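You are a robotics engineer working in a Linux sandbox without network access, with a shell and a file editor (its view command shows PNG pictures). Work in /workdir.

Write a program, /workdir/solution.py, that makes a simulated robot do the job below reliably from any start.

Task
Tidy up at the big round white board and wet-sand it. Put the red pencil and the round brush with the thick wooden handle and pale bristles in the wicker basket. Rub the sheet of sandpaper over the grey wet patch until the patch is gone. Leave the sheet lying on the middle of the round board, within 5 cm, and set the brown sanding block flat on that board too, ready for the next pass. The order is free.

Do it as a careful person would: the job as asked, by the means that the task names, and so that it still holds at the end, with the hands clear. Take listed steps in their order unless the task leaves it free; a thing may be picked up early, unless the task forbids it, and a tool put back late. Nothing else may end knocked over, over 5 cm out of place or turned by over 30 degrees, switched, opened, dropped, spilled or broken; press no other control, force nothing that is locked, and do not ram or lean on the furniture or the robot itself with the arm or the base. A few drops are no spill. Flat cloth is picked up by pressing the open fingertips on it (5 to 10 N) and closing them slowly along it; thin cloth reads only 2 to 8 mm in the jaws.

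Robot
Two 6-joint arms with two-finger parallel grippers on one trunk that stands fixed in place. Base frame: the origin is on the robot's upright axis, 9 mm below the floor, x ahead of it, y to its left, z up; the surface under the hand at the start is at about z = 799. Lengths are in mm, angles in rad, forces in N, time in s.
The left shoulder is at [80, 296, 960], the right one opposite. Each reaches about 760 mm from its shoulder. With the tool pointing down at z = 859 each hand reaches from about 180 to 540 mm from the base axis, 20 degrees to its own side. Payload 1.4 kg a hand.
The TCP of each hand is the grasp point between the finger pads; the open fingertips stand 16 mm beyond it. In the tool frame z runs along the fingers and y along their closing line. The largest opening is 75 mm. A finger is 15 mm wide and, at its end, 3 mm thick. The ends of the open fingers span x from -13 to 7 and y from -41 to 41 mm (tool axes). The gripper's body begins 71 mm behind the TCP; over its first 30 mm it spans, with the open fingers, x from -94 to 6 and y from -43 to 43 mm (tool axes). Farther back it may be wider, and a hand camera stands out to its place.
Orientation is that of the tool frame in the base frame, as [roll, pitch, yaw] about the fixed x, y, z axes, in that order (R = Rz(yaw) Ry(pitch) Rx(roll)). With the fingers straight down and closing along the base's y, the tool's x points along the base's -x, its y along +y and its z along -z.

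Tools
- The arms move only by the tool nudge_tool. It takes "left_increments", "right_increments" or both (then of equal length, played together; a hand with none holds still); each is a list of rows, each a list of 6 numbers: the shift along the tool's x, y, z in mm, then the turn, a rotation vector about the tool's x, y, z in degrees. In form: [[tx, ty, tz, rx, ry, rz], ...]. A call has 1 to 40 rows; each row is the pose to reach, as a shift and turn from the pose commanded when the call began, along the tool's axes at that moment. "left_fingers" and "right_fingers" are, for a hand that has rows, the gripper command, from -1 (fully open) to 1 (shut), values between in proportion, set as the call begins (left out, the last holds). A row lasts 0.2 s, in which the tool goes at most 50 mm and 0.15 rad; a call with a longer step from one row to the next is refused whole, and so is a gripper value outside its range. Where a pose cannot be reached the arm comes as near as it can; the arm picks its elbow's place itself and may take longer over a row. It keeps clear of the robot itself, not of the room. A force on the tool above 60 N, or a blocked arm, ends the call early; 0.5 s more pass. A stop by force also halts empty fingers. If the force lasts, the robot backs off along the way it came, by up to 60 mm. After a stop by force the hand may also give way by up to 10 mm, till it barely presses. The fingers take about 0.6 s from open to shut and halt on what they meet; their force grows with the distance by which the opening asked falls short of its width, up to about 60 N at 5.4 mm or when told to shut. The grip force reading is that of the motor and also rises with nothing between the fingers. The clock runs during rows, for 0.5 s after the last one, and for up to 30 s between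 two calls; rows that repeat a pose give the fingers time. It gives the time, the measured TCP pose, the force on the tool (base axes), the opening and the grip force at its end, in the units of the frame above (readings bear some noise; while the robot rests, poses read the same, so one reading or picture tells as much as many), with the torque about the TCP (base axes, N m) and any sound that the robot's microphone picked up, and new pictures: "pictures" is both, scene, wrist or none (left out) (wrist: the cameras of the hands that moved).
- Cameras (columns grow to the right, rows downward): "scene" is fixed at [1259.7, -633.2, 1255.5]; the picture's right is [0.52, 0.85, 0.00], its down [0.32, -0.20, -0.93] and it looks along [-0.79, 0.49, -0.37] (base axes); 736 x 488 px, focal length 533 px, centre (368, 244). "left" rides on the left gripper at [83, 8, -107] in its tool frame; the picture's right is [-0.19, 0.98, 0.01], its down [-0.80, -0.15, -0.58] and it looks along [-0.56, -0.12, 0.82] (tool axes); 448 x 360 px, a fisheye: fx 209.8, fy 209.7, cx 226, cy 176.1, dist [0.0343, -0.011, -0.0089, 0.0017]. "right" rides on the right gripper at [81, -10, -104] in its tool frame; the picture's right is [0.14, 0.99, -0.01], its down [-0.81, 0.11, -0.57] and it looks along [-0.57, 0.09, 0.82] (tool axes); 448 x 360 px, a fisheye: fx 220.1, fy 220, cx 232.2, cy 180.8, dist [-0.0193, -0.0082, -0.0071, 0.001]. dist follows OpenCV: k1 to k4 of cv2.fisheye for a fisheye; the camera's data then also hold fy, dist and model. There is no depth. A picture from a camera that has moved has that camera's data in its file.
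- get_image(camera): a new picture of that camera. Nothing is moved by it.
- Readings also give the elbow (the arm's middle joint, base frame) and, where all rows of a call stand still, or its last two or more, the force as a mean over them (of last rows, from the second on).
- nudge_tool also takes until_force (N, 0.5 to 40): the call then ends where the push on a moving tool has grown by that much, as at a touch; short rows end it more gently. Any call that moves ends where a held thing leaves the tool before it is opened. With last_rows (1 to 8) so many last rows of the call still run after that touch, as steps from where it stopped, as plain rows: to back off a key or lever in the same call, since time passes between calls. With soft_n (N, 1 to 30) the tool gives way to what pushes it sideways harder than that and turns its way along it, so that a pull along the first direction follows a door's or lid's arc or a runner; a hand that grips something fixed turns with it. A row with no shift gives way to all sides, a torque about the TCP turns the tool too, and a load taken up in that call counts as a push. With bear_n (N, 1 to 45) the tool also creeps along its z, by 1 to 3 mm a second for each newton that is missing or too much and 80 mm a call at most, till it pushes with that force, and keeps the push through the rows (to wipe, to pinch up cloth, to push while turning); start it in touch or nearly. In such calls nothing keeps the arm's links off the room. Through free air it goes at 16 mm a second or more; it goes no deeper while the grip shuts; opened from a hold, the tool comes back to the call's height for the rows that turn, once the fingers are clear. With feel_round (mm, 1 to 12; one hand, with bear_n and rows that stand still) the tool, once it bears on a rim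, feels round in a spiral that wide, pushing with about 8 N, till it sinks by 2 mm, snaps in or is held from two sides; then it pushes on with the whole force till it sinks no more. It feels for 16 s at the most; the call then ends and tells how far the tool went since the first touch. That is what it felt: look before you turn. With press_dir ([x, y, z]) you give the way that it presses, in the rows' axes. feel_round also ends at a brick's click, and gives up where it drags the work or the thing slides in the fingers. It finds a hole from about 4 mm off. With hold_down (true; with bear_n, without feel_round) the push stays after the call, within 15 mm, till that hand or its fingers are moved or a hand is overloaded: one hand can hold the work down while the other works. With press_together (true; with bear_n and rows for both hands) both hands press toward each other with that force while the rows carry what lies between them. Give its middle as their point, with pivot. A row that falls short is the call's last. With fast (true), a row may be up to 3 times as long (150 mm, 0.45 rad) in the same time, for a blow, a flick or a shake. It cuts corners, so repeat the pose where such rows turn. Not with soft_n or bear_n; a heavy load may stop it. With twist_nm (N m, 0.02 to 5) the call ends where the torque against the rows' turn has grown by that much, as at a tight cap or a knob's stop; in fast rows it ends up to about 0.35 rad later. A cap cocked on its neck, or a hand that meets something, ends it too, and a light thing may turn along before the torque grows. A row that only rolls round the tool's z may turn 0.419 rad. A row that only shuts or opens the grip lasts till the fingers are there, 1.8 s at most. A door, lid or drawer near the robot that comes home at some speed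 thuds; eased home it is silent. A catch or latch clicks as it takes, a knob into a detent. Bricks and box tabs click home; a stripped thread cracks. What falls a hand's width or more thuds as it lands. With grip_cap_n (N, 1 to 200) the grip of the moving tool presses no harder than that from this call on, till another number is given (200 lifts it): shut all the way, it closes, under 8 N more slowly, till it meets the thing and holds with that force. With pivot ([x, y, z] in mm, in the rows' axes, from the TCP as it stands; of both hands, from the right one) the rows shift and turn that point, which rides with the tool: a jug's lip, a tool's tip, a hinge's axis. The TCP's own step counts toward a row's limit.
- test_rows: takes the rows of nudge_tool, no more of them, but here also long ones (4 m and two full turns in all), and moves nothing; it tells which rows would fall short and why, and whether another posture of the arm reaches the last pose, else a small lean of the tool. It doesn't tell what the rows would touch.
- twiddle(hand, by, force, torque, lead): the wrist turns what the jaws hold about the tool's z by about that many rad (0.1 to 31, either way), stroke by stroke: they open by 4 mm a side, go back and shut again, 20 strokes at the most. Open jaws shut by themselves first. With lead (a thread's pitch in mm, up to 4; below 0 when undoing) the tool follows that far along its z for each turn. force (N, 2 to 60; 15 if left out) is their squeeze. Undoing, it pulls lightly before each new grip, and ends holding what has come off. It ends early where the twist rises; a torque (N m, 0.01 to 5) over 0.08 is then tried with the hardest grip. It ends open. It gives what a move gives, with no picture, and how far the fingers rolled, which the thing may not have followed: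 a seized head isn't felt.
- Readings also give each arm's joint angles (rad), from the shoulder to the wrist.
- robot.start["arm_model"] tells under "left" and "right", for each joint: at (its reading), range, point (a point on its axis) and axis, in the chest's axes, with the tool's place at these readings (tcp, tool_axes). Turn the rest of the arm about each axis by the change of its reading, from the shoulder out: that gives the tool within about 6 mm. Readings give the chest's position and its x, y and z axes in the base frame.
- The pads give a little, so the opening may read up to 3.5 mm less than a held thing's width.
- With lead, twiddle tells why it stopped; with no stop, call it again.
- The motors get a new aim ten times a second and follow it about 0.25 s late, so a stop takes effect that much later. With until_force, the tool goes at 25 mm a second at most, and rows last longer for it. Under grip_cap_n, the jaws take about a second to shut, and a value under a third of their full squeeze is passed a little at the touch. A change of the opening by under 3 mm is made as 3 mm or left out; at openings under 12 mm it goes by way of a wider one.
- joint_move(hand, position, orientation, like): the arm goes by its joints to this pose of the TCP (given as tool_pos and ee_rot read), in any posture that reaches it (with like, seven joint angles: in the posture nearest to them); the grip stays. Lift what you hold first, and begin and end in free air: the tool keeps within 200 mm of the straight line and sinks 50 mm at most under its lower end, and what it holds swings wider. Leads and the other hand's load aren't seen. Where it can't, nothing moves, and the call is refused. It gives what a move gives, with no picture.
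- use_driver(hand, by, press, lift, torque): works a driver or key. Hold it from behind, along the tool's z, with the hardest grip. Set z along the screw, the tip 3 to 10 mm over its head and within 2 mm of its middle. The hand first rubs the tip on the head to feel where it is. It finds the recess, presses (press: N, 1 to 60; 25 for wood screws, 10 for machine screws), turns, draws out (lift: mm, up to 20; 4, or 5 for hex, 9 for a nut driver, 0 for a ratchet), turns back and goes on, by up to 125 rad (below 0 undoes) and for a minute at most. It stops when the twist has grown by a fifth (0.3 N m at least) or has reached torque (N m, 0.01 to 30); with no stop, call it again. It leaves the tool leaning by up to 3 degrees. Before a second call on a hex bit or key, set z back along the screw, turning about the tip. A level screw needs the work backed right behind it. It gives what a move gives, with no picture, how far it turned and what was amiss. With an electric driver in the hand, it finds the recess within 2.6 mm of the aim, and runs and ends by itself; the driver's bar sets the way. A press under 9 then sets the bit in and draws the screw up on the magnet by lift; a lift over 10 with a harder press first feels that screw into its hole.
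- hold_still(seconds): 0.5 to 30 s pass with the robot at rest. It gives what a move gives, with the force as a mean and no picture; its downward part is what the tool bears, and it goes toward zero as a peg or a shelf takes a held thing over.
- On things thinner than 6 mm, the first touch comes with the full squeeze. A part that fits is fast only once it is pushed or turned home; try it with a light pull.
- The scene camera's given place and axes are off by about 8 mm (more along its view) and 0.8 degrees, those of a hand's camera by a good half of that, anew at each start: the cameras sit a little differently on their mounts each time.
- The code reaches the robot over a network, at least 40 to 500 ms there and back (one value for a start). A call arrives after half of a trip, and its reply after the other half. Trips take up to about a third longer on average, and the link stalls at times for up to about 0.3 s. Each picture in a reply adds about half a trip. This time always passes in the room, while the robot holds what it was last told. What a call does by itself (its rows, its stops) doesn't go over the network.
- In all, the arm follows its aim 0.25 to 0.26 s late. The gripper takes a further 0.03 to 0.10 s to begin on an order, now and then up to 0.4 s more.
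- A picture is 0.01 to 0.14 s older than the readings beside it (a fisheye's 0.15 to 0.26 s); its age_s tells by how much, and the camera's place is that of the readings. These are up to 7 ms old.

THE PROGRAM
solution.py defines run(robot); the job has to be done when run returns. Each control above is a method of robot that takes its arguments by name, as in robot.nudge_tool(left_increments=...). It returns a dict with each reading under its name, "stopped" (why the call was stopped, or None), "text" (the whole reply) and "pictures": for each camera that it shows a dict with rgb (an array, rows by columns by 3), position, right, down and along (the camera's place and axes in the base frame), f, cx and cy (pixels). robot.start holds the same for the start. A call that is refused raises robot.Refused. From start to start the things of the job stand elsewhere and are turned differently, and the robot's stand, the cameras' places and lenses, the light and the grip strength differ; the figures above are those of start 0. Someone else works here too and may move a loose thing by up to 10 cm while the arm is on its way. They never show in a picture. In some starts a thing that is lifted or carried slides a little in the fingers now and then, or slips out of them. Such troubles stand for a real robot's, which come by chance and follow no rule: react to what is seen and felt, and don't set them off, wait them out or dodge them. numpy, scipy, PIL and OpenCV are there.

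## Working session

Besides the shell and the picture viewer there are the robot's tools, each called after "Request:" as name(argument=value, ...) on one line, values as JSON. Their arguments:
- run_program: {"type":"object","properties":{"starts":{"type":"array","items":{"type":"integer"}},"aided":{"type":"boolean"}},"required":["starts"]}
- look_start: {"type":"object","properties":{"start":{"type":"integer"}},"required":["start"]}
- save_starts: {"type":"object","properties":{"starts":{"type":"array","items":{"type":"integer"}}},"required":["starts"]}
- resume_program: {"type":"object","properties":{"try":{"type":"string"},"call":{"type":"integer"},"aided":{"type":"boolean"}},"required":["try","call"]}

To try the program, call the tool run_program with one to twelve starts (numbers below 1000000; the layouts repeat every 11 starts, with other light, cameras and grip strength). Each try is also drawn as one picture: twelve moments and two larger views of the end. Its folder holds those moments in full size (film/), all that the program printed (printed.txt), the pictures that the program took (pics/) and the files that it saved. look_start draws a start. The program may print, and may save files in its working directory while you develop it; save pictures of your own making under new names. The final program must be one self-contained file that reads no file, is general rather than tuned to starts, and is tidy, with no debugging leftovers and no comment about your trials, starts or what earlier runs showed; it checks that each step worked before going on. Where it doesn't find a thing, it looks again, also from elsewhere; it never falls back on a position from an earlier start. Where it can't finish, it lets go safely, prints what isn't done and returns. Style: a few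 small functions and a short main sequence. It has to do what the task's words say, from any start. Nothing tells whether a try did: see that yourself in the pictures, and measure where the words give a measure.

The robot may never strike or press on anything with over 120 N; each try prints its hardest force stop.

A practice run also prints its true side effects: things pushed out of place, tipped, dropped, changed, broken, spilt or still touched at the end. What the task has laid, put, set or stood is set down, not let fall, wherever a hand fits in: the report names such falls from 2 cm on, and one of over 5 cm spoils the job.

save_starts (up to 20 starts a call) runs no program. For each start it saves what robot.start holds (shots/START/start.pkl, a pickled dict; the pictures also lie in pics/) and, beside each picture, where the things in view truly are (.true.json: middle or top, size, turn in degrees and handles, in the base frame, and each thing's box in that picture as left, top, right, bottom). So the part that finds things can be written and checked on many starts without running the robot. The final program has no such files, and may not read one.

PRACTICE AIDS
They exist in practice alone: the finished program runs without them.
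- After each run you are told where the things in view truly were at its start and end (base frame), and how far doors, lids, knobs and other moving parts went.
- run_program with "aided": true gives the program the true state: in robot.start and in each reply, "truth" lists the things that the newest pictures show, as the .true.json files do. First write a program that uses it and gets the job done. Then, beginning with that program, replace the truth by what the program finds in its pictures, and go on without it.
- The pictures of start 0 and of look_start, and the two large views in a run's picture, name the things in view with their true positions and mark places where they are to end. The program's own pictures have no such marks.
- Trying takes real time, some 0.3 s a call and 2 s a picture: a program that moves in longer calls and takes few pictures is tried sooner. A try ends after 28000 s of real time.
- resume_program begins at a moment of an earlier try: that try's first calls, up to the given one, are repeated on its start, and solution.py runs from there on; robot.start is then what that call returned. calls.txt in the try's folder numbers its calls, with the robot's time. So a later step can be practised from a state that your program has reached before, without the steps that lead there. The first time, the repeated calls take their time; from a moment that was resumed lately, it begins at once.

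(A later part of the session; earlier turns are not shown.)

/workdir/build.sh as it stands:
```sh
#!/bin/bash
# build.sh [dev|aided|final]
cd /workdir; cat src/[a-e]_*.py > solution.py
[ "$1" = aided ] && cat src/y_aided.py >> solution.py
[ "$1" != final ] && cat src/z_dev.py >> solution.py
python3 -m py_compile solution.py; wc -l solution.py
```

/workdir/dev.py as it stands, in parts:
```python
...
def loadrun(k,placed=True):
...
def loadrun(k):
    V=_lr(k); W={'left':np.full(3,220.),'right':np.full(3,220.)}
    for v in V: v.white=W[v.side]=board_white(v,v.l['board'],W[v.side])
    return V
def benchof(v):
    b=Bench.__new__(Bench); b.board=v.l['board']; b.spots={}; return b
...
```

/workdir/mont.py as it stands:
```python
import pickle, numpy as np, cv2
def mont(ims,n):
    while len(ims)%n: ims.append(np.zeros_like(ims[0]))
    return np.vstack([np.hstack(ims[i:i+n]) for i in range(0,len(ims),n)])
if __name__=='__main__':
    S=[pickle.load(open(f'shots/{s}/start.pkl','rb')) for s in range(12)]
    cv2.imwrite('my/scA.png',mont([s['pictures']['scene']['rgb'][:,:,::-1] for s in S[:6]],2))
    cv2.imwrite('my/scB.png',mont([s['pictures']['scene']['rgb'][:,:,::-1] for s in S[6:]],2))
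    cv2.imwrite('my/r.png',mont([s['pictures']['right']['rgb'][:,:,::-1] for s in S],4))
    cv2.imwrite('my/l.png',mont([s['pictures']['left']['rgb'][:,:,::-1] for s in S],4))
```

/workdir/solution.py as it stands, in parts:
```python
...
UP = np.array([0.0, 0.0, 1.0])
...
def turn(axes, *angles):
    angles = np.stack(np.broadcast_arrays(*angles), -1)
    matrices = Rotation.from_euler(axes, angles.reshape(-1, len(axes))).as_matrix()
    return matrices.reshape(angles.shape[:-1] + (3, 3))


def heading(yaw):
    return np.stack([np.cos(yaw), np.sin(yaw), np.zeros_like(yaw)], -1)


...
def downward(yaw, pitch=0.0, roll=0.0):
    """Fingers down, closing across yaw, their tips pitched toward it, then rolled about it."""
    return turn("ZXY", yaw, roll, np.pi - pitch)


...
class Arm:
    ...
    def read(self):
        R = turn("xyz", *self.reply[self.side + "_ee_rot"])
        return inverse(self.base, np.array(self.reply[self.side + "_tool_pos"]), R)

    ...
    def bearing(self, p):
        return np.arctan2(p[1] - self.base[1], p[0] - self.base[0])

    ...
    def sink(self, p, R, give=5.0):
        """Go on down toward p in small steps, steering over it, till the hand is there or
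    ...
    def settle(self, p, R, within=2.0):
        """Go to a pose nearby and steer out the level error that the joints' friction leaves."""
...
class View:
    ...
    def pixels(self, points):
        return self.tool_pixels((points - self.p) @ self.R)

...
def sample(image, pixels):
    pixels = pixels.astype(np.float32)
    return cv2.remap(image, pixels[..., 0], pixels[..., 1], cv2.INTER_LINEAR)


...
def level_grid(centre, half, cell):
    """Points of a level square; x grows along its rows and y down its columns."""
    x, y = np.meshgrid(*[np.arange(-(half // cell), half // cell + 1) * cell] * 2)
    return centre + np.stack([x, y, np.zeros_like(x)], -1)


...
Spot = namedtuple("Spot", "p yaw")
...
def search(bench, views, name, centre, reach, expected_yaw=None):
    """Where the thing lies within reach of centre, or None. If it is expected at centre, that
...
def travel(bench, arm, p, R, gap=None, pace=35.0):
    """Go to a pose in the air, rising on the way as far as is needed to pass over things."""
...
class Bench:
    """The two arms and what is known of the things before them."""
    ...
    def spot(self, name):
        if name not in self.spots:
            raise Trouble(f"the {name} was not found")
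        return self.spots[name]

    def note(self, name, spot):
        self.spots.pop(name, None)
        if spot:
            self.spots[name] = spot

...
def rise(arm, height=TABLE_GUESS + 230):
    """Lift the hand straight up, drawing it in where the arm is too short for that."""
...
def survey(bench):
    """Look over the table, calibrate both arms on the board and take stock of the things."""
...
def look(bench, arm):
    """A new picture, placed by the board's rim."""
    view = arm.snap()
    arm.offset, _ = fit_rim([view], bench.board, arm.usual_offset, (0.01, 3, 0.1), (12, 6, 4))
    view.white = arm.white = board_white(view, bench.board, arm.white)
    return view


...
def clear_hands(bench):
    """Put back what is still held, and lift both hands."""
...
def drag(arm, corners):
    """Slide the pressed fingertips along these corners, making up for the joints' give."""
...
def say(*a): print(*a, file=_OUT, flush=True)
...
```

View /workdir/my/a.png

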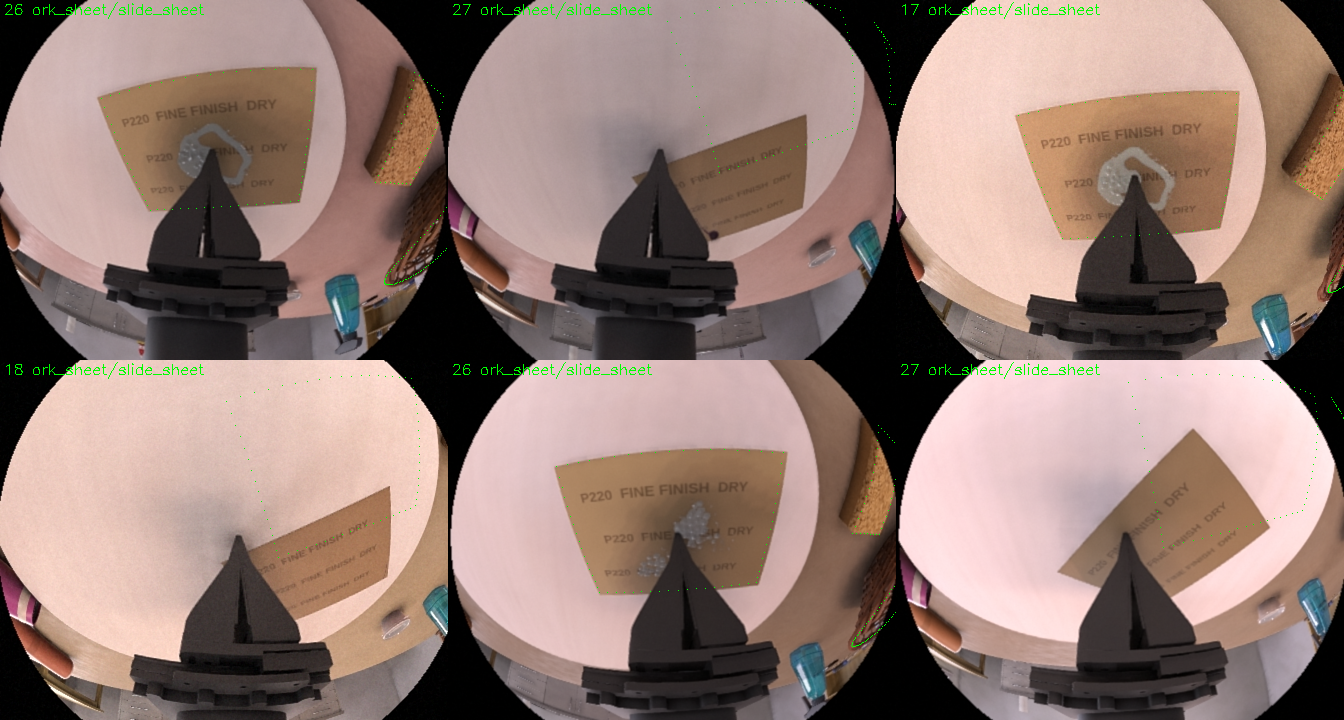

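```bash
cd /workdir && cp solution.py sol_v11.py && cat > src/y_aided.py <<'E'

def run(robot):
    global PRESS, DRAG
    bench = Bench(robot); clear_hands(bench); survey(bench); arm = bench.right
    def report(tag):
        v = look(bench, arm); s = search(bench, [v], "sheet", v.p, 140)
        T = _TR['220-grit sandpaper']; B = _TR['round board']
        say('X', tag, 'sheet-tcp', np.array(T['centre'][:2]) - v.p[:2], 'board', B['centre'][:2], 'F', arm.reply['right_contact_force'], 'z %.1f' % v.p[2], 'tilt', v.R[2, :2] * 57.3)
        bench.note('sheet', s or Spot(v.p * [1, 1, 0] + UP * bench.board[2], bench.spots['sheet'].yaw))
    for gap, PRESS, DRAG in ((0, 5.5, 2.5), (0, 3.5, 1.5), (20, 5.5, 2.5), (20, 3.5, 1.5)):
        for ang in (np.pi / 2, 0):
            p = bench.spot("sheet").p; R = downward(arm.bearing(p))
            travel(bench, arm, p + UP * 50, R, gap=gap); arm.settle(p + UP * 32, R, 5); arm.sink(p - UP * 10, R)
            c = bench.board + [-80, -20 - gap * 2, 0]
            drag(arm, [c]); report(f'gap {gap} press {PRESS} ang {ang:.1f} start')
            h = heading(arm.bearing(c) + ang) * 35
            for _ in range(2):
                drag(arm, [c + h, c - h] * 4 + [c]); report('   after 8')
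            rise(arm, bench.board[2] + 60)
E
bash build.sh aided; cat > t8.py <<'E'
exec(open('dev.py').read())
V=loadrun('11_22'); ims=[]
for i in (25,27,35,36,37,38,41):
    v=V[i]; b=benchof(v); s=search(b,[v],'sheet',v.p,200)
    pts=s.p+level_grid(0*UP,90,1)@turn('Z',-s.yaw); ims.append((sample(v.rgb/v.white,v.pixels(pts))*230).clip(0,255)[...,::-1].astype('uint8'))
cv2.imwrite('my/a.png',np.hstack(ims))
E
python3 t8.py
```

```text
1094 solution.py
```

Request:
run_program(starts=[22], aided=true)

```text
start 22: the program ran to its end; ended at 380 s after 146 calls; force stops 0; side effects: the machine was left at fault (fault board); picture: runs/012_start22/film.png
truly, at the start (base frame, mm): pencil middle [544.0, -111.0, 828.0], turned 9.0 degrees; wicker basket middle [392.0, 159.0, 845.0], turned 98.0 degrees; round wax brush middle [556.0, 47.0, 818.0], turned -92.0 degrees; 220-grit sandpaper middle [426.0, -341.0, 825.0], its own corners [[494.0, -402.0, 824.0], [472.0, -263.0, 824.0], [358.0, -281.0, 824.0], [380.0, -420.0, 824.0]], 100% lying open; round board middle [535.0, -298.0, 811.0], turned 95.0 degrees; sanding block middle [352.0, -46.0, 814.0], turned -160.0 degrees; wood primer tin lid middle [449.0, 380.0, 899.0], turned 53.0 degrees; wood primer tin middle [449.0, 380.0, 848.0], turned 53.0 degrees; wax tin middle [385.0, 408.0, 931.0], turned 87.0 degrees; wax tin lid middle [385.0, 408.0, 964.0], turned 87.0 degrees; top coat tin lid middle [360.0, 442.0, 899.0], turned 75.0 degrees; top coat tin middle [360.0, 442.0, 848.0], turned 75.0 degrees; spray bottle middle [661.0, 190.0, 875.0], turned 95.0 degrees; teal paint jar lid middle [518.0, 478.0, 855.0], turned 108.0 degrees; spray head middle [670.0, 191.0, 962.0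], turned 95.0 degrees; dryer heat switch middle [466.0, -576.0, 819.0], slid to 14.0 (shut 0.0, open 14.0)
truly, at the end (base frame, mm): pencil middle [544.0, -111.0, 828.0], turned 9.0 degrees; wicker basket middle [392.0, 159.0, 845.0], turned 98.0 degrees; round wax brush middle [556.0, 47.0, 818.0], turned -92.0 degrees; 220-grit sandpaper middle [445.0, -360.0, 824.0], its own corners [[475.0, -445.0, 824.0], [524.0, -314.0, 824.0], [416.0, -274.0, 824.0], [367.0, -405.0, 824.0]], 100% lying open; round board middle [535.0, -298.0, 811.0], turned 95.0 degrees; sanding block middle [352.0, -46.0, 814.0], turned -160.0 degrees; wax tin lid middle [385.0, 408.0, 964.0], turned 87.0 degrees; wax tin middle [385.0, 408.0, 931.0], turned 87.0 degrees; top coat tin lid middle [360.0, 442.0, 899.0], turned 75.0 degrees; dark wax jar lid middle [351.0, 544.0, 874.0], turned -104.0 degrees; top coat tin middle [360.0, 442.0, 848.0], turned 75.0 degrees; wood primer tin lid middle [449.0, 380.0, 899.0], turned 53.0 degrees; dryer heat switch middle [466.0, -576.0, 819.0], slid to 14.0 (shut 0.0, open 14.0); dark wax jar middle [351.0, 544.0, 839.0], turned -104.0 degrees; dryer speed switch middle [521.0, -597.0, 829.0], slid to 0.0 (shut 0.0, open 14.0); wood primer tin middle [449.0, 380.0, 848.0], turned 53.0 degrees
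truly, parts that move: dryer heat switch slides from 0 (shut) to 14 (open) mm: 14 at the start, 14 to 14 on the way, 14 at the end; spray trigger turns from 0 (shut) to 18 (open) degrees: -0 at the start, -0 to -0 on the way, -0 at the end; dryer speed switch slides from 0 (shut) to 14 (open) mm: 0 at the start, 0 to 0 on the way, 0 at the end
```

View /workdir/my/a.png

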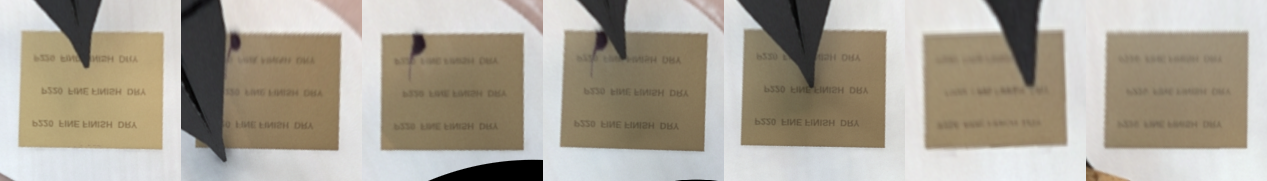

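```bash
cd /workdir && grep "^X" runs/012_start22/out.txt | sed 's/  */ /g; s/board.*\] F/F/'; cat > t8.py <<'E'
exec(open('dev.py').read())
V=loadrun('12_22'); ims=[]
for v in V[7:]:
    b=benchof(v); pts=level_grid(b.board+[-80,-40,0],100,1.25); im=(sample(v.rgb/v.white,v.pixels(pts))*230).clip(0,255)[...,::-1].astype('uint8').copy()
    cv2.putText(im,str(v.n-7),(3,14),0,.5,(0,120,0),1); ims.append(im)
cv2.imwrite('my/a.png',mont(ims,8))
E
python3 t8.py
```

```text
X gap 0 press 5.5 ang 1.6 start sheet-tcp [4.2 1.2] F [-3.5, 0.7, 4.6] z 843.4 tilt [-0.2 -0.2]
X after 8 sheet-tcp [4.1 0.5] F [-1.3, -0.4, 6.5] z 843.7 tilt [ 0.1 -0.8]
X after 8 sheet-tcp [4.6 0.5] F [2.0, -0.9, 6.2] z 843.5 tilt [ 0.1 -0.4]
X gap 0 press 5.5 ang 0.0 start sheet-tcp [1. 1.9] F [-2.5, -0.4, 4.4] z 843.8 tilt [-0.1 0.4]
X after 8 sheet-tcp [0.6 1.7] F [-3.0, 0.1, 5.0] z 843.8 tilt [-0.1 -0. ]
X after 8 sheet-tcp [0.7 1.9] F [-1.2, 0.9, 4.6] z 843.6 tilt [0.6 0.1]
X gap 0 press 3.5 ang 1.6 start sheet-tcp [0.5 2. ] F [-3.3, 0.7, 3.8] z 843.6 tilt [0.1 0.1]
X after 8 sheet-tcp [0.6 0.5] F [1.0, -1.3, 3.4] z 843.3 tilt [ 0.2 -1. ]
X after 8 sheet-tcp [0.3 0.7] F [2.0, -1.6, 3.9] z 843.4 tilt [ 0.4 -0.8]
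X gap 0 press 3.5 ang 0.0 start sheet-tcp [ 0.8 -2.2] F [-3.3, -0.2, 3.0] z 843.7 tilt [0.2 0. ]
X after 8 sheet-tcp [ 0.6 -3.7] F [-2.9, 0.9, 2.4] z 843.8 tilt [ 0.7 -0.1]
X after 8 sheet-tcp [ 0. -4.] F [-3.3, -0.2, 3.4] z 843.5 tilt [ 0.4 -0.1]
X gap 20 press 5.5 ang 1.6 start sheet-tcp [ 1.4 -1.3] F [-3.4, 1.4, 4.2] z 843.1 tilt [0.3 0.4]
X after 8 sheet-tcp [ 1.6 -3.8] F [1.7, -2.1, 7.4] z 844.1 tilt [-0. -1.]
X after 8 sheet-tcp [ 1.4 -3.5] F [1.3, -1.3, 6.6] z 843.8 tilt [ 0.1 -0.6]
X gap 20 press 5.5 ang 0.0 start sheet-tcp [ 0.7 -0.9] F [-4.2, -0.9, 4.4] z 844.1 tilt [ 0.3 -0.5]
X after 8 sheet-tcp [ 0.7 -1.2] F [0.7, -0.9, 6.2] z 843.8 tilt [ 0.6 -0.1]
X after 8 sheet-tcp [ 1.1 -0.6] F [1.6, -0.2, 6.2] z 843.5 tilt [0.5 0. ]
X gap 20 press 3.5 ang 1.6 start sheet-tcp [ 2.2 -1. ] F [-5.8, 0.6, 4.1] z 843.5 tilt [ 0.6 -0.1]
X after 8 sheet-tcp [ 1.4 -1.3] F [3.4, -2.0, 5.0] z 844.1 tilt [ 0.1 -0.8]
X after 8 sheet-tcp [ 1.8 -1.2] F [0.4, -0.8, 4.3] z 843.8 tilt [ 0.4 -0.5]
X gap 20 press 3.5 ang 0.0 start sheet-tcp [ 3.2 -3.8] F [-1.4, -0.8, 3.3] z 843.9 tilt [ 0.4 -0.5]
X after 8 sheet-tcp [ 3.6 -3.4] F [-4.6, 1.1, 3.1] z 843.9 tilt [ 0.3 -0.2]
X after 8 sheet-tcp [ 3.7 -3.8] F [-3.8, 0.1, 4.6] z 843.8 tilt [ 0.9 -0.2]
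```

View /workdir/my/a.png

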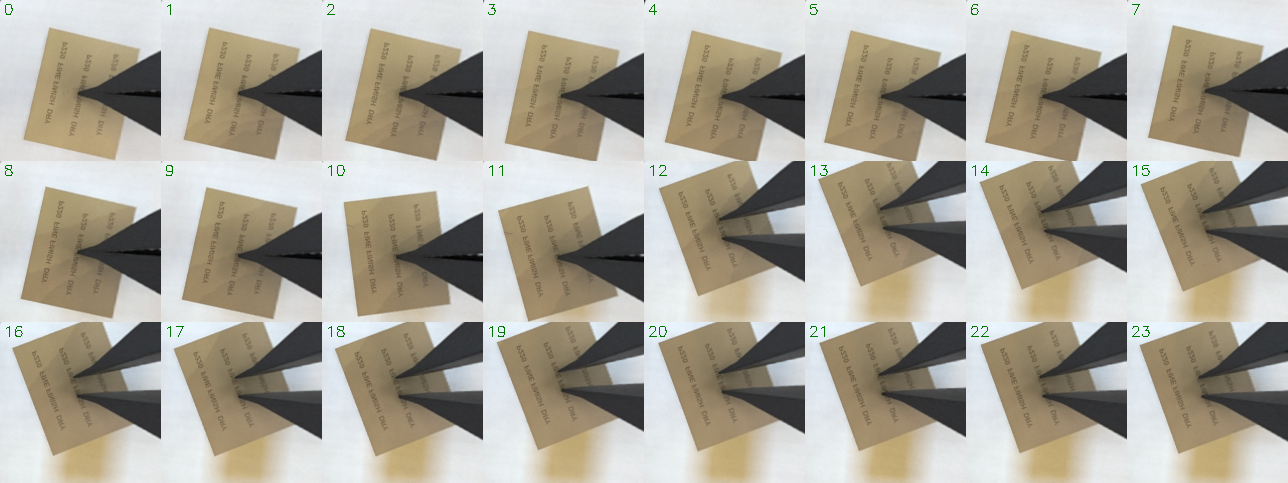

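```bash
cd /workdir && ls src && cat build.sh && rm -f src/y_aided.py && cat src/a_arm.py src/b_view.py
```

```text
a_arm.py
b_view.py
c_find.py
d_plan.py
e_steps.py
y_aided.py
z_dev.py
#!/bin/bash
# build.sh [dev|aided|final]
cd /workdir; cat src/[a-e]_*.py > solution.py
[ "$1" = aided ] && cat src/y_aided.py >> solution.py
[ "$1" != final ] && cat src/z_dev.py >> solution.py
python3 -m py_compile solution.py; wc -l solution.py
"""Tidy up at the round board and wet-sand it.

The hand cameras do all the finding; the fingertips and the board's rim calibrate them.
Lengths are in mm, angles in rad and forces in N. A pose is a position and a rotation matrix.
"""
from collections import namedtuple
from contextlib import suppress

import cv2
import numpy as np
from scipy import ndimage
from scipy.optimize import least_squares
from scipy.spatial.transform import Rotation

UP = np.array([0.0, 0.0, 1.0])
TABLE_GUESS = 799.0
BOARD_RADIUS, BOARD_HEIGHT = 228.5, 25.0
BASKET_WALL = np.array([[78.0, 5.0], [135.0, 82.0]])  # radius and height of its foot and rim
BASKET_FLOOR = 14.0
STOWED = ("pencil", "brush")  # what goes in the basket

# The things to carry. holds: where they may be gripped, from the middle along the length; tips:
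# height of the fingertips over the support; gap: opening before the grip; jaws: openings that
# mean "held"; roll: largest lean of the hand about the length, in degrees.
Item = namedtuple("Item", "length width height holds tips gap jaws roll")
ITEMS = {
    "pencil": Item(172, 8, 8, holds=(-20, 0, 20), tips=0, gap=36, jaws=(3, 12), roll=0),
    "brush": Item(178, 38, 38, holds=(-45, -14, 24), tips=0, gap=64, jaws=(17, 45), roll=30),
    "block": Item(110, 62, 30, holds=(-20, 0, 20), tips=6, gap=75, jaws=(52, 69), roll=10),
}


class Trouble(Exception):
    """A step did not work."""


# ---------------------------------------------------------------- arms

UPPER_ARM, FOREARM, FOREARM_KINK, WRIST = 264.0, 252.3, 0.2401, 73.9
WRIST_TO_TCP = np.array([44.0, 0.0, 166.4])
JOINT_LOW = np.array([-2.5, -1.5, 0.52, -1.52, -1.5, -2.04])
JOINT_HIGH = np.array([2.5, 2.0, 3.0, 1.52, 1.5, 2.04])
STIFFNESS = np.array([80.0, 80.0, 80.0, 10.0, 10.0, 10.0]) * 1000  # N mm / rad
FINGERTIPS = np.array([[5.6, -39.0, 16.0], [5.6, 39.0, 16.0]])  # the corners that a camera sees


def turn(axes, *angles):
    angles = np.stack(np.broadcast_arrays(*angles), -1)
    matrices = Rotation.from_euler(axes, angles.reshape(-1, len(axes))).as_matrix()
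    return matrices.reshape(angles.shape[:-1] + (3, 3))


def heading(yaw):
    return np.stack([np.cos(yaw), np.sin(yaw), np.zeros_like(yaw)], -1)


def apart(a, b):
    """Level distance."""
    return np.linalg.norm((a - b)[..., :2], axis=-1)


def downward(yaw, pitch=0.0, roll=0.0):
    """Fingers down, closing across yaw, their tips pitched toward it, then rolled about it."""
    return turn("ZXY", yaw, roll, np.pi - pitch)


def forward(base, q):
    q = np.moveaxis(q, -1, 0)
    slopes = q[1], q[1] + q[2] - FOREARM_KINK, q[1] + q[2] + q[3]
    links = list(zip((UPPER_ARM, FOREARM, WRIST), slopes))
    out = 20 + sum(length * np.sin(slope) for length, slope in links)
    up = sum(length * np.cos(slope) for length, slope in links)
    R = turn("Z", q[0]) @ turn("YXZ", slopes[2], q[4], q[5])
    return base + heading(q[0]) * out[..., None] + UP * up[..., None] + R @ WRIST_TO_TCP, R


def inverse(base, p, R):
    x, y, z = np.moveaxis(p - R @ WRIST_TO_TCP - base, -1, 0)
    swing = np.arctan2(y, x)
    M = turn("Z", -swing) @ R
    slope = np.arctan2(M[..., 0, 2], M[..., 2, 2]) % (2 * np.pi)
    out, up = np.hypot(x, y) - 20 - WRIST * np.sin(slope), z - WRIST * np.cos(slope)
    cosine = (out ** 2 + up ** 2 - UPPER_ARM ** 2 - FOREARM ** 2) / (2 * UPPER_ARM * FOREARM)
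    bend = np.arccos(np.clip(cosine, -1, 1))
    shoulder = np.arctan2(out, up) - np.arctan2(np.sin(bend), UPPER_ARM / FOREARM + np.cos(bend))
    elbow = bend + FOREARM_KINK
    return np.stack([swing, shoulder, elbow, slope - shoulder - elbow,
                     -np.arcsin(M[..., 1, 2]), np.arctan2(M[..., 1, 0], M[..., 1, 1])], -1)


def leeway(q):
    return np.minimum(q - JOINT_LOW, JOINT_HIGH - q).min(-1)


class Arm:
    """One arm. Its true joint angles are taken to be the read ones plus self.offset."""

    def __init__(self, robot, side):
        self.robot, self.side, self.reply = robot, side, robot.start
        x, y, _ = robot.start["arm_model"][side]["point"][0]
        self.base = np.array([x, y, 0.0]) + robot.start["chest position"]
        self.command = self.read()
        self.offset = self.usual_offset = np.zeros(6)
        self.lens_shift = np.zeros(3)
        self.white = np.full(3, 220.0)
        self.load = None

    def read(self):
        R = turn("xyz", *self.reply[self.side + "_ee_rot"])
        return inverse(self.base, np.array(self.reply[self.side + "_tool_pos"]), R)

    def pose(self):
        return forward(self.base, self.read() + self.offset)

    def opening(self):
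        return self.reply[self.side + "_width"]

    def bearing(self, p):
        return np.arctan2(p[1] - self.base[1], p[0] - self.base[0])

    def exact(self, p, R):
        return inverse(self.base, p, R) - self.offset

    def joints(self, p, R, margin=0.0):
        """Angles for a pose; the fingers lean outward as far as is needed to reach it."""
        bearing = self.bearing(p)
        q = self.exact(p, turn("ZYZ", bearing, -np.arange(0, 1.2, 0.01), -bearing) @ R)
        within = leeway(q * [1, 1, 1, 1, 1, 0]) > margin
        if not within.any():
            raise Trouble("out of reach")
        return q[within.argmax()]

    def pushing(self, q, force):
        """The command with which the soft joints, standing at q, exert this force."""
        levers = (forward(self.base, q + 1e-4 * np.eye(6))[0] - forward(self.base, q)[0]) / 1e-4
        return q + levers @ force / STIFFNESS

    def follow(self, path, pace=35.0, gap=None, rest=0):
        """Pass through these joint angles at pace mm a row at the most, then rest some rows."""
        rows = [self.command]
        for q in np.clip(path, JOINT_LOW, JOINT_HIGH):
            p, R = forward(self.base, np.linspace(rows[-1], q, 9))
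            shift = np.linalg.norm(np.diff(p, axis=0), axis=1).max()
            angle = Rotation.from_matrix(R[1:] @ R[:-1].transpose(0, 2, 1)).magnitude().max()
            count = int(8 * max(shift / pace, angle / 0.12)) + 1
            rows += list(np.linspace(rows[-1], q, count + 1)[1:])
        rows = rows[1:] + rows[-1:] * rest
        for first in range(0, len(rows), 40):
            self.send(np.array(rows[first:first + 40]), gap)

    def send(self, rows, gap=None, **order):
        (p0, R0), (p, R) = forward(self.base, self.command), forward(self.base, rows)
        steps = np.c_[(p - p0) @ R0, Rotation.from_matrix(R0.T @ R).as_rotvec(degrees=True)]
        order[self.side + "_increments"] = steps.tolist()
        if gap is not None:
            order[self.side + "_fingers"] = float(np.clip(1 - gap / 37.5, -1, 1))
        try:
            self.reply = self.robot.nudge_tool(**order)
        except self.robot.Refused as refusal:
            raise Trouble(f"a move was refused: {refusal}") from refusal
        self.command = rows[-1]
        if self.reply["stopped"] or "out of reach" in self.reply["text"]:
            self.command = self.read()
            raise Trouble(self.reply["stopped"] or "the arm fell short")

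    def snap(self):
        self.send(self.command[None], pictures="wrist")
        return View(self, self.reply["pictures"][self.side])

    def grip(self, gap):
        self.follow([self.command], gap=gap, rest=4)

    def sink(self, p, R, give=5.0):
        """Go on down toward p in small steps, steering over it, till the hand is there or
        trails its command by give mm more than in free air. Tells how far over p it is."""
        aim = forward(self.base, self.command + self.offset)[0]
        here, free_lag, stalls = self.pose()[0], 8.0, 0
        for _ in range(40):
            if not stalls:
                aim[:2] += np.clip(0.4 * (p - here)[:2], -4, 4)
            aim[2] -= 5
            self.follow([self.joints(aim, R)])
            before, here = here, self.pose()[0]
            if before[2] - here[2] > 3.5:
                free_lag = max(here[2] - aim[2], 8.0)
            stalls = stalls + 1 if here[2] - aim[2] > free_lag + 1 else 0
            if stalls > 1 and here[2] - aim[2] > free_lag + give or here[2] < p[2] + 2:
                break
        return here[2] - p[2]

    def settle(self, p, R, within=2.0):
        """Go to a pose nearby and steer out the level error that the joints' friction leaves."""
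        aim = p.copy()
        for _ in range(4):
            self.follow([self.joints(aim, R)], pace=15)
            if apart(p, self.pose()[0]) < within:
                break
            aim[:2] += np.clip(0.8 * (p - self.pose()[0])[:2], -8, 8)


# ---------------------------------------------------------------- hand cameras

class View:
    """A picture of a hand camera, with the means to go between its pixels and the room."""

    def __init__(self, arm, picture):
        self.base, self.q, self.opening = arm.base, arm.read(), arm.opening()
        self.rgb = picture["rgb"].astype(np.float32)
        self.focal = np.array([picture["f"], picture["fy"]])
        self.middle = np.array([picture["cx"], picture["cy"]])
        self.bulge = np.r_[picture["dist"][::-1], 1.0]
        p, R = forward(self.base, self.q)
        self.lens = (picture["position"] - p) @ R + arm.lens_shift
        self.mount = R.T @ np.array([picture["right"], picture["down"], picture["along"]]).T
        self.place(arm.offset)
        self.clear = self.unhidden()

    def place(self, offset):
        self.p, self.R = forward(self.base, self.q + offset)
        self.eye = self.p + self.R @ self.lens

    def tool_pixels(self, points):
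        ray = (points - self.lens) @ self.mount
        across = np.hypot(ray[..., 0], ray[..., 1]) + 1e-9
        angle = np.minimum(np.arctan2(across, ray[..., 2]), 1.4)
        scale = angle * np.polyval(self.bulge, angle ** 2) / across
        return ray[..., :2] * scale[..., None] * self.focal + self.middle

    def pixels(self, points):
        return self.tool_pixels((points - self.p) @ self.R)

    def unhidden(self):
        """1 where the picture shows the room, 0 on the hand and outside the lens's circle."""
        rows, columns = np.indices(self.rgb.shape[:2])
        rim = np.hypot(columns - self.middle[0], rows - self.middle[1])
        clear = (rim < 0.48 * self.rgb.shape[1]).astype(np.uint8)
        finger = np.array([[7, 0, 16], [7, 3, 16], [-13, 0, 16], [7, 0, -60], [7, 28, -50],
                           [7, 28, -62], [-92, 0, -55], [-92, 15, -55]]) + [0, self.opening / 2, 0]
        body = np.array([[x, y, z] for x in (-94, 6) for y in (-50, 0, 50) for z in (-58, -150)])
        for part in (finger, finger * [1, -1, 1], body):
            cv2.fillConvexPoly(clear, cv2.convexHull(self.tool_pixels(part).astype(np.int32)), 0)
        return cv2.erode(clear, np.ones((7, 7), np.uint8), borderValue=0).astype(np.float32)


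def sample(image, pixels):
    pixels = pixels.astype(np.float32)
    return cv2.remap(image, pixels[..., 0], pixels[..., 1], cv2.INTER_LINEAR)


def blur(image, sigma):
    return cv2.GaussianBlur(image, (0, 0), sigma)


def level_grid(centre, half, cell):
    """Points of a level square; x grows along its rows and y down its columns."""
    x, y = np.meshgrid(*[np.arange(-(half // cell), half // cell + 1) * cell] * 2)
    return centre + np.stack([x, y, np.zeros_like(x)], -1)


def lens_error(views):
    """How far the lens sits from its given place, by where the open fingertips show."""
    view, brightest = views[0], blur(np.max([v.rgb.max(2) for v in views], 0), 0.8)
    seen = []
    for tip in FINGERTIPS:
        points = level_grid(tip, 16, 0.5)
        shade = sample(brightest, view.tool_pixels(points))
        blobs, _ = ndimage.label(shade < np.percentile(shade, [1, 70]).mean())
        finger = points[blobs == blobs.flat[shade.argmin()]]
        seen.append(finger[np.argsort(-finger[:, 0])[:12]].mean(0))
    scale = apart(*FINGERTIPS) / apart(*seen)
    error = FINGERTIPS.mean(0) + scale * (view.lens - np.mean(seen, 0)) - view.lens
    return error if np.linalg.norm(error) < 22 else np.zeros(3)


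def paleness(view):
    return blur(np.log(view.rgb[..., 1] + view.rgb[..., 2] + 16), 0.8)


def board_white(view, board, otherwise):
    """The board's colour in this picture."""
    points = level_grid(board, BOARD_RADIUS, 10)
    at = view.pixels(points)
    shown = (sample(view.clear, at) > 0.9) & (apart(points, board) < BOARD_RADIUS - 15)
    return np.percentile(sample(view.rgb, at)[shown], 70, axis=0) if shown.sum() > 60 else otherwise


def rough_board(views):
    """The middle of the disc that stands out palest from what is round it."""
    points = level_grid(views[0].base * [1, 1, 0] + UP * (TABLE_GUESS + BOARD_HEIGHT), 1100, 8)
    radius = apart(level_grid(UP, 310, 8), UP) - BOARD_RADIUS
    pixels = [view.pixels(points) for view in views]
    weights = [sample(view.clear, at) for view, at in zip(views, pixels)]
    total = sum(w * sample(paleness(v), at) for v, at, w in zip(views, pixels, weights))
    seen, means, cover = (sum(weights) > 0.5).astype(np.float32), [], 1.0
    mosaic = total / np.maximum(sum(weights), 0.5) * seen
    for band in (radius < -20, (radius > 20) & (radius < 80)):
        kernel = band / band.sum()
        share = cv2.filter2D(seen, -1, kernel)
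        means.append(cv2.filter2D(mosaic, -1, kernel) / np.maximum(share, 0.01))
        cover = np.minimum(cover, share)
    score = (2 * means[0] - means[1]) * (cover > 0.6) * (apart(points, views[0].base) < 800)
    return points.reshape(-1, 3)[score.argmax()]


def rim_marks(view, board, reach):
    """Points of the board's rim, their outward normals in the picture, and the pixels within
    reach along these at which the picture darkens most."""
    out = heading(np.linspace(0, 2 * np.pi, 120, endpoint=False))
    points = board + BOARD_RADIUS * out
    at = view.pixels(points)
    normal = (view.pixels(points + np.cross(UP, out)) - at) @ [[0, 1], [-1, 0]]
    normal /= np.linalg.norm(normal, axis=1, keepdims=True) + 1e-9
    line = at[:, None] + normal[:, None] * np.arange(-reach - 1, reach + 1.1, 0.25)[:, None]
    shade = sample(paleness(view), line)
    fall = (shade[:, :-8] - shade[:, 8:]) * sample(view.clear, line)[:, 4:-4]
    fall *= np.exp(2 * (shade[:, :-8] - shade.max(1, keepdims=True)))
    good = (fall.max(1) > 0.06) & (sample(view.clear, at[None])[0] > 0.9)
    return points[good], normal[good], line[np.arange(len(line)), fall.argmax(1) + 4][good]


def fit_rim(views, board, offset, doubt, reaches):
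    """The joint offsets and the board's middle with which the rim lands where the views show it.
    doubt: how far off each joint, the TCP and the board may be."""
    base, q = views[0].base, np.array([view.q for view in views])
    tcp = forward(base, q + offset)[0]

    def misfit(change):
        errors = []
        for view, (points, normal, edge) in zip(views, marks):
            view.place(offset + change[:6])
            error = ((view.pixels(points - found + board + change[6:]) - edge) * normal).sum(1)
            errors.append(0.7 * np.arctan(error * 4 / reach))
        drift = (forward(base, q + offset + change[:6])[0] - tcp).ravel()
        return np.concatenate([*errors, change[:6] / doubt[0], drift / doubt[1],
                               change[6:] / doubt[2]])

    change = np.zeros(9)
    for reach in reaches:
        found = board + change[6:]
        for view in views:
            view.place(offset + change[:6])
        marks = [rim_marks(view, found, reach) for view in views]
        change = least_squares(misfit, change, x_scale=[0.01] * 6 + [3] * 3, max_nfev=12).x
    for view in views:
        view.place(offset + change[:6])
    return offset + change[:6], board + change[6:]
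```

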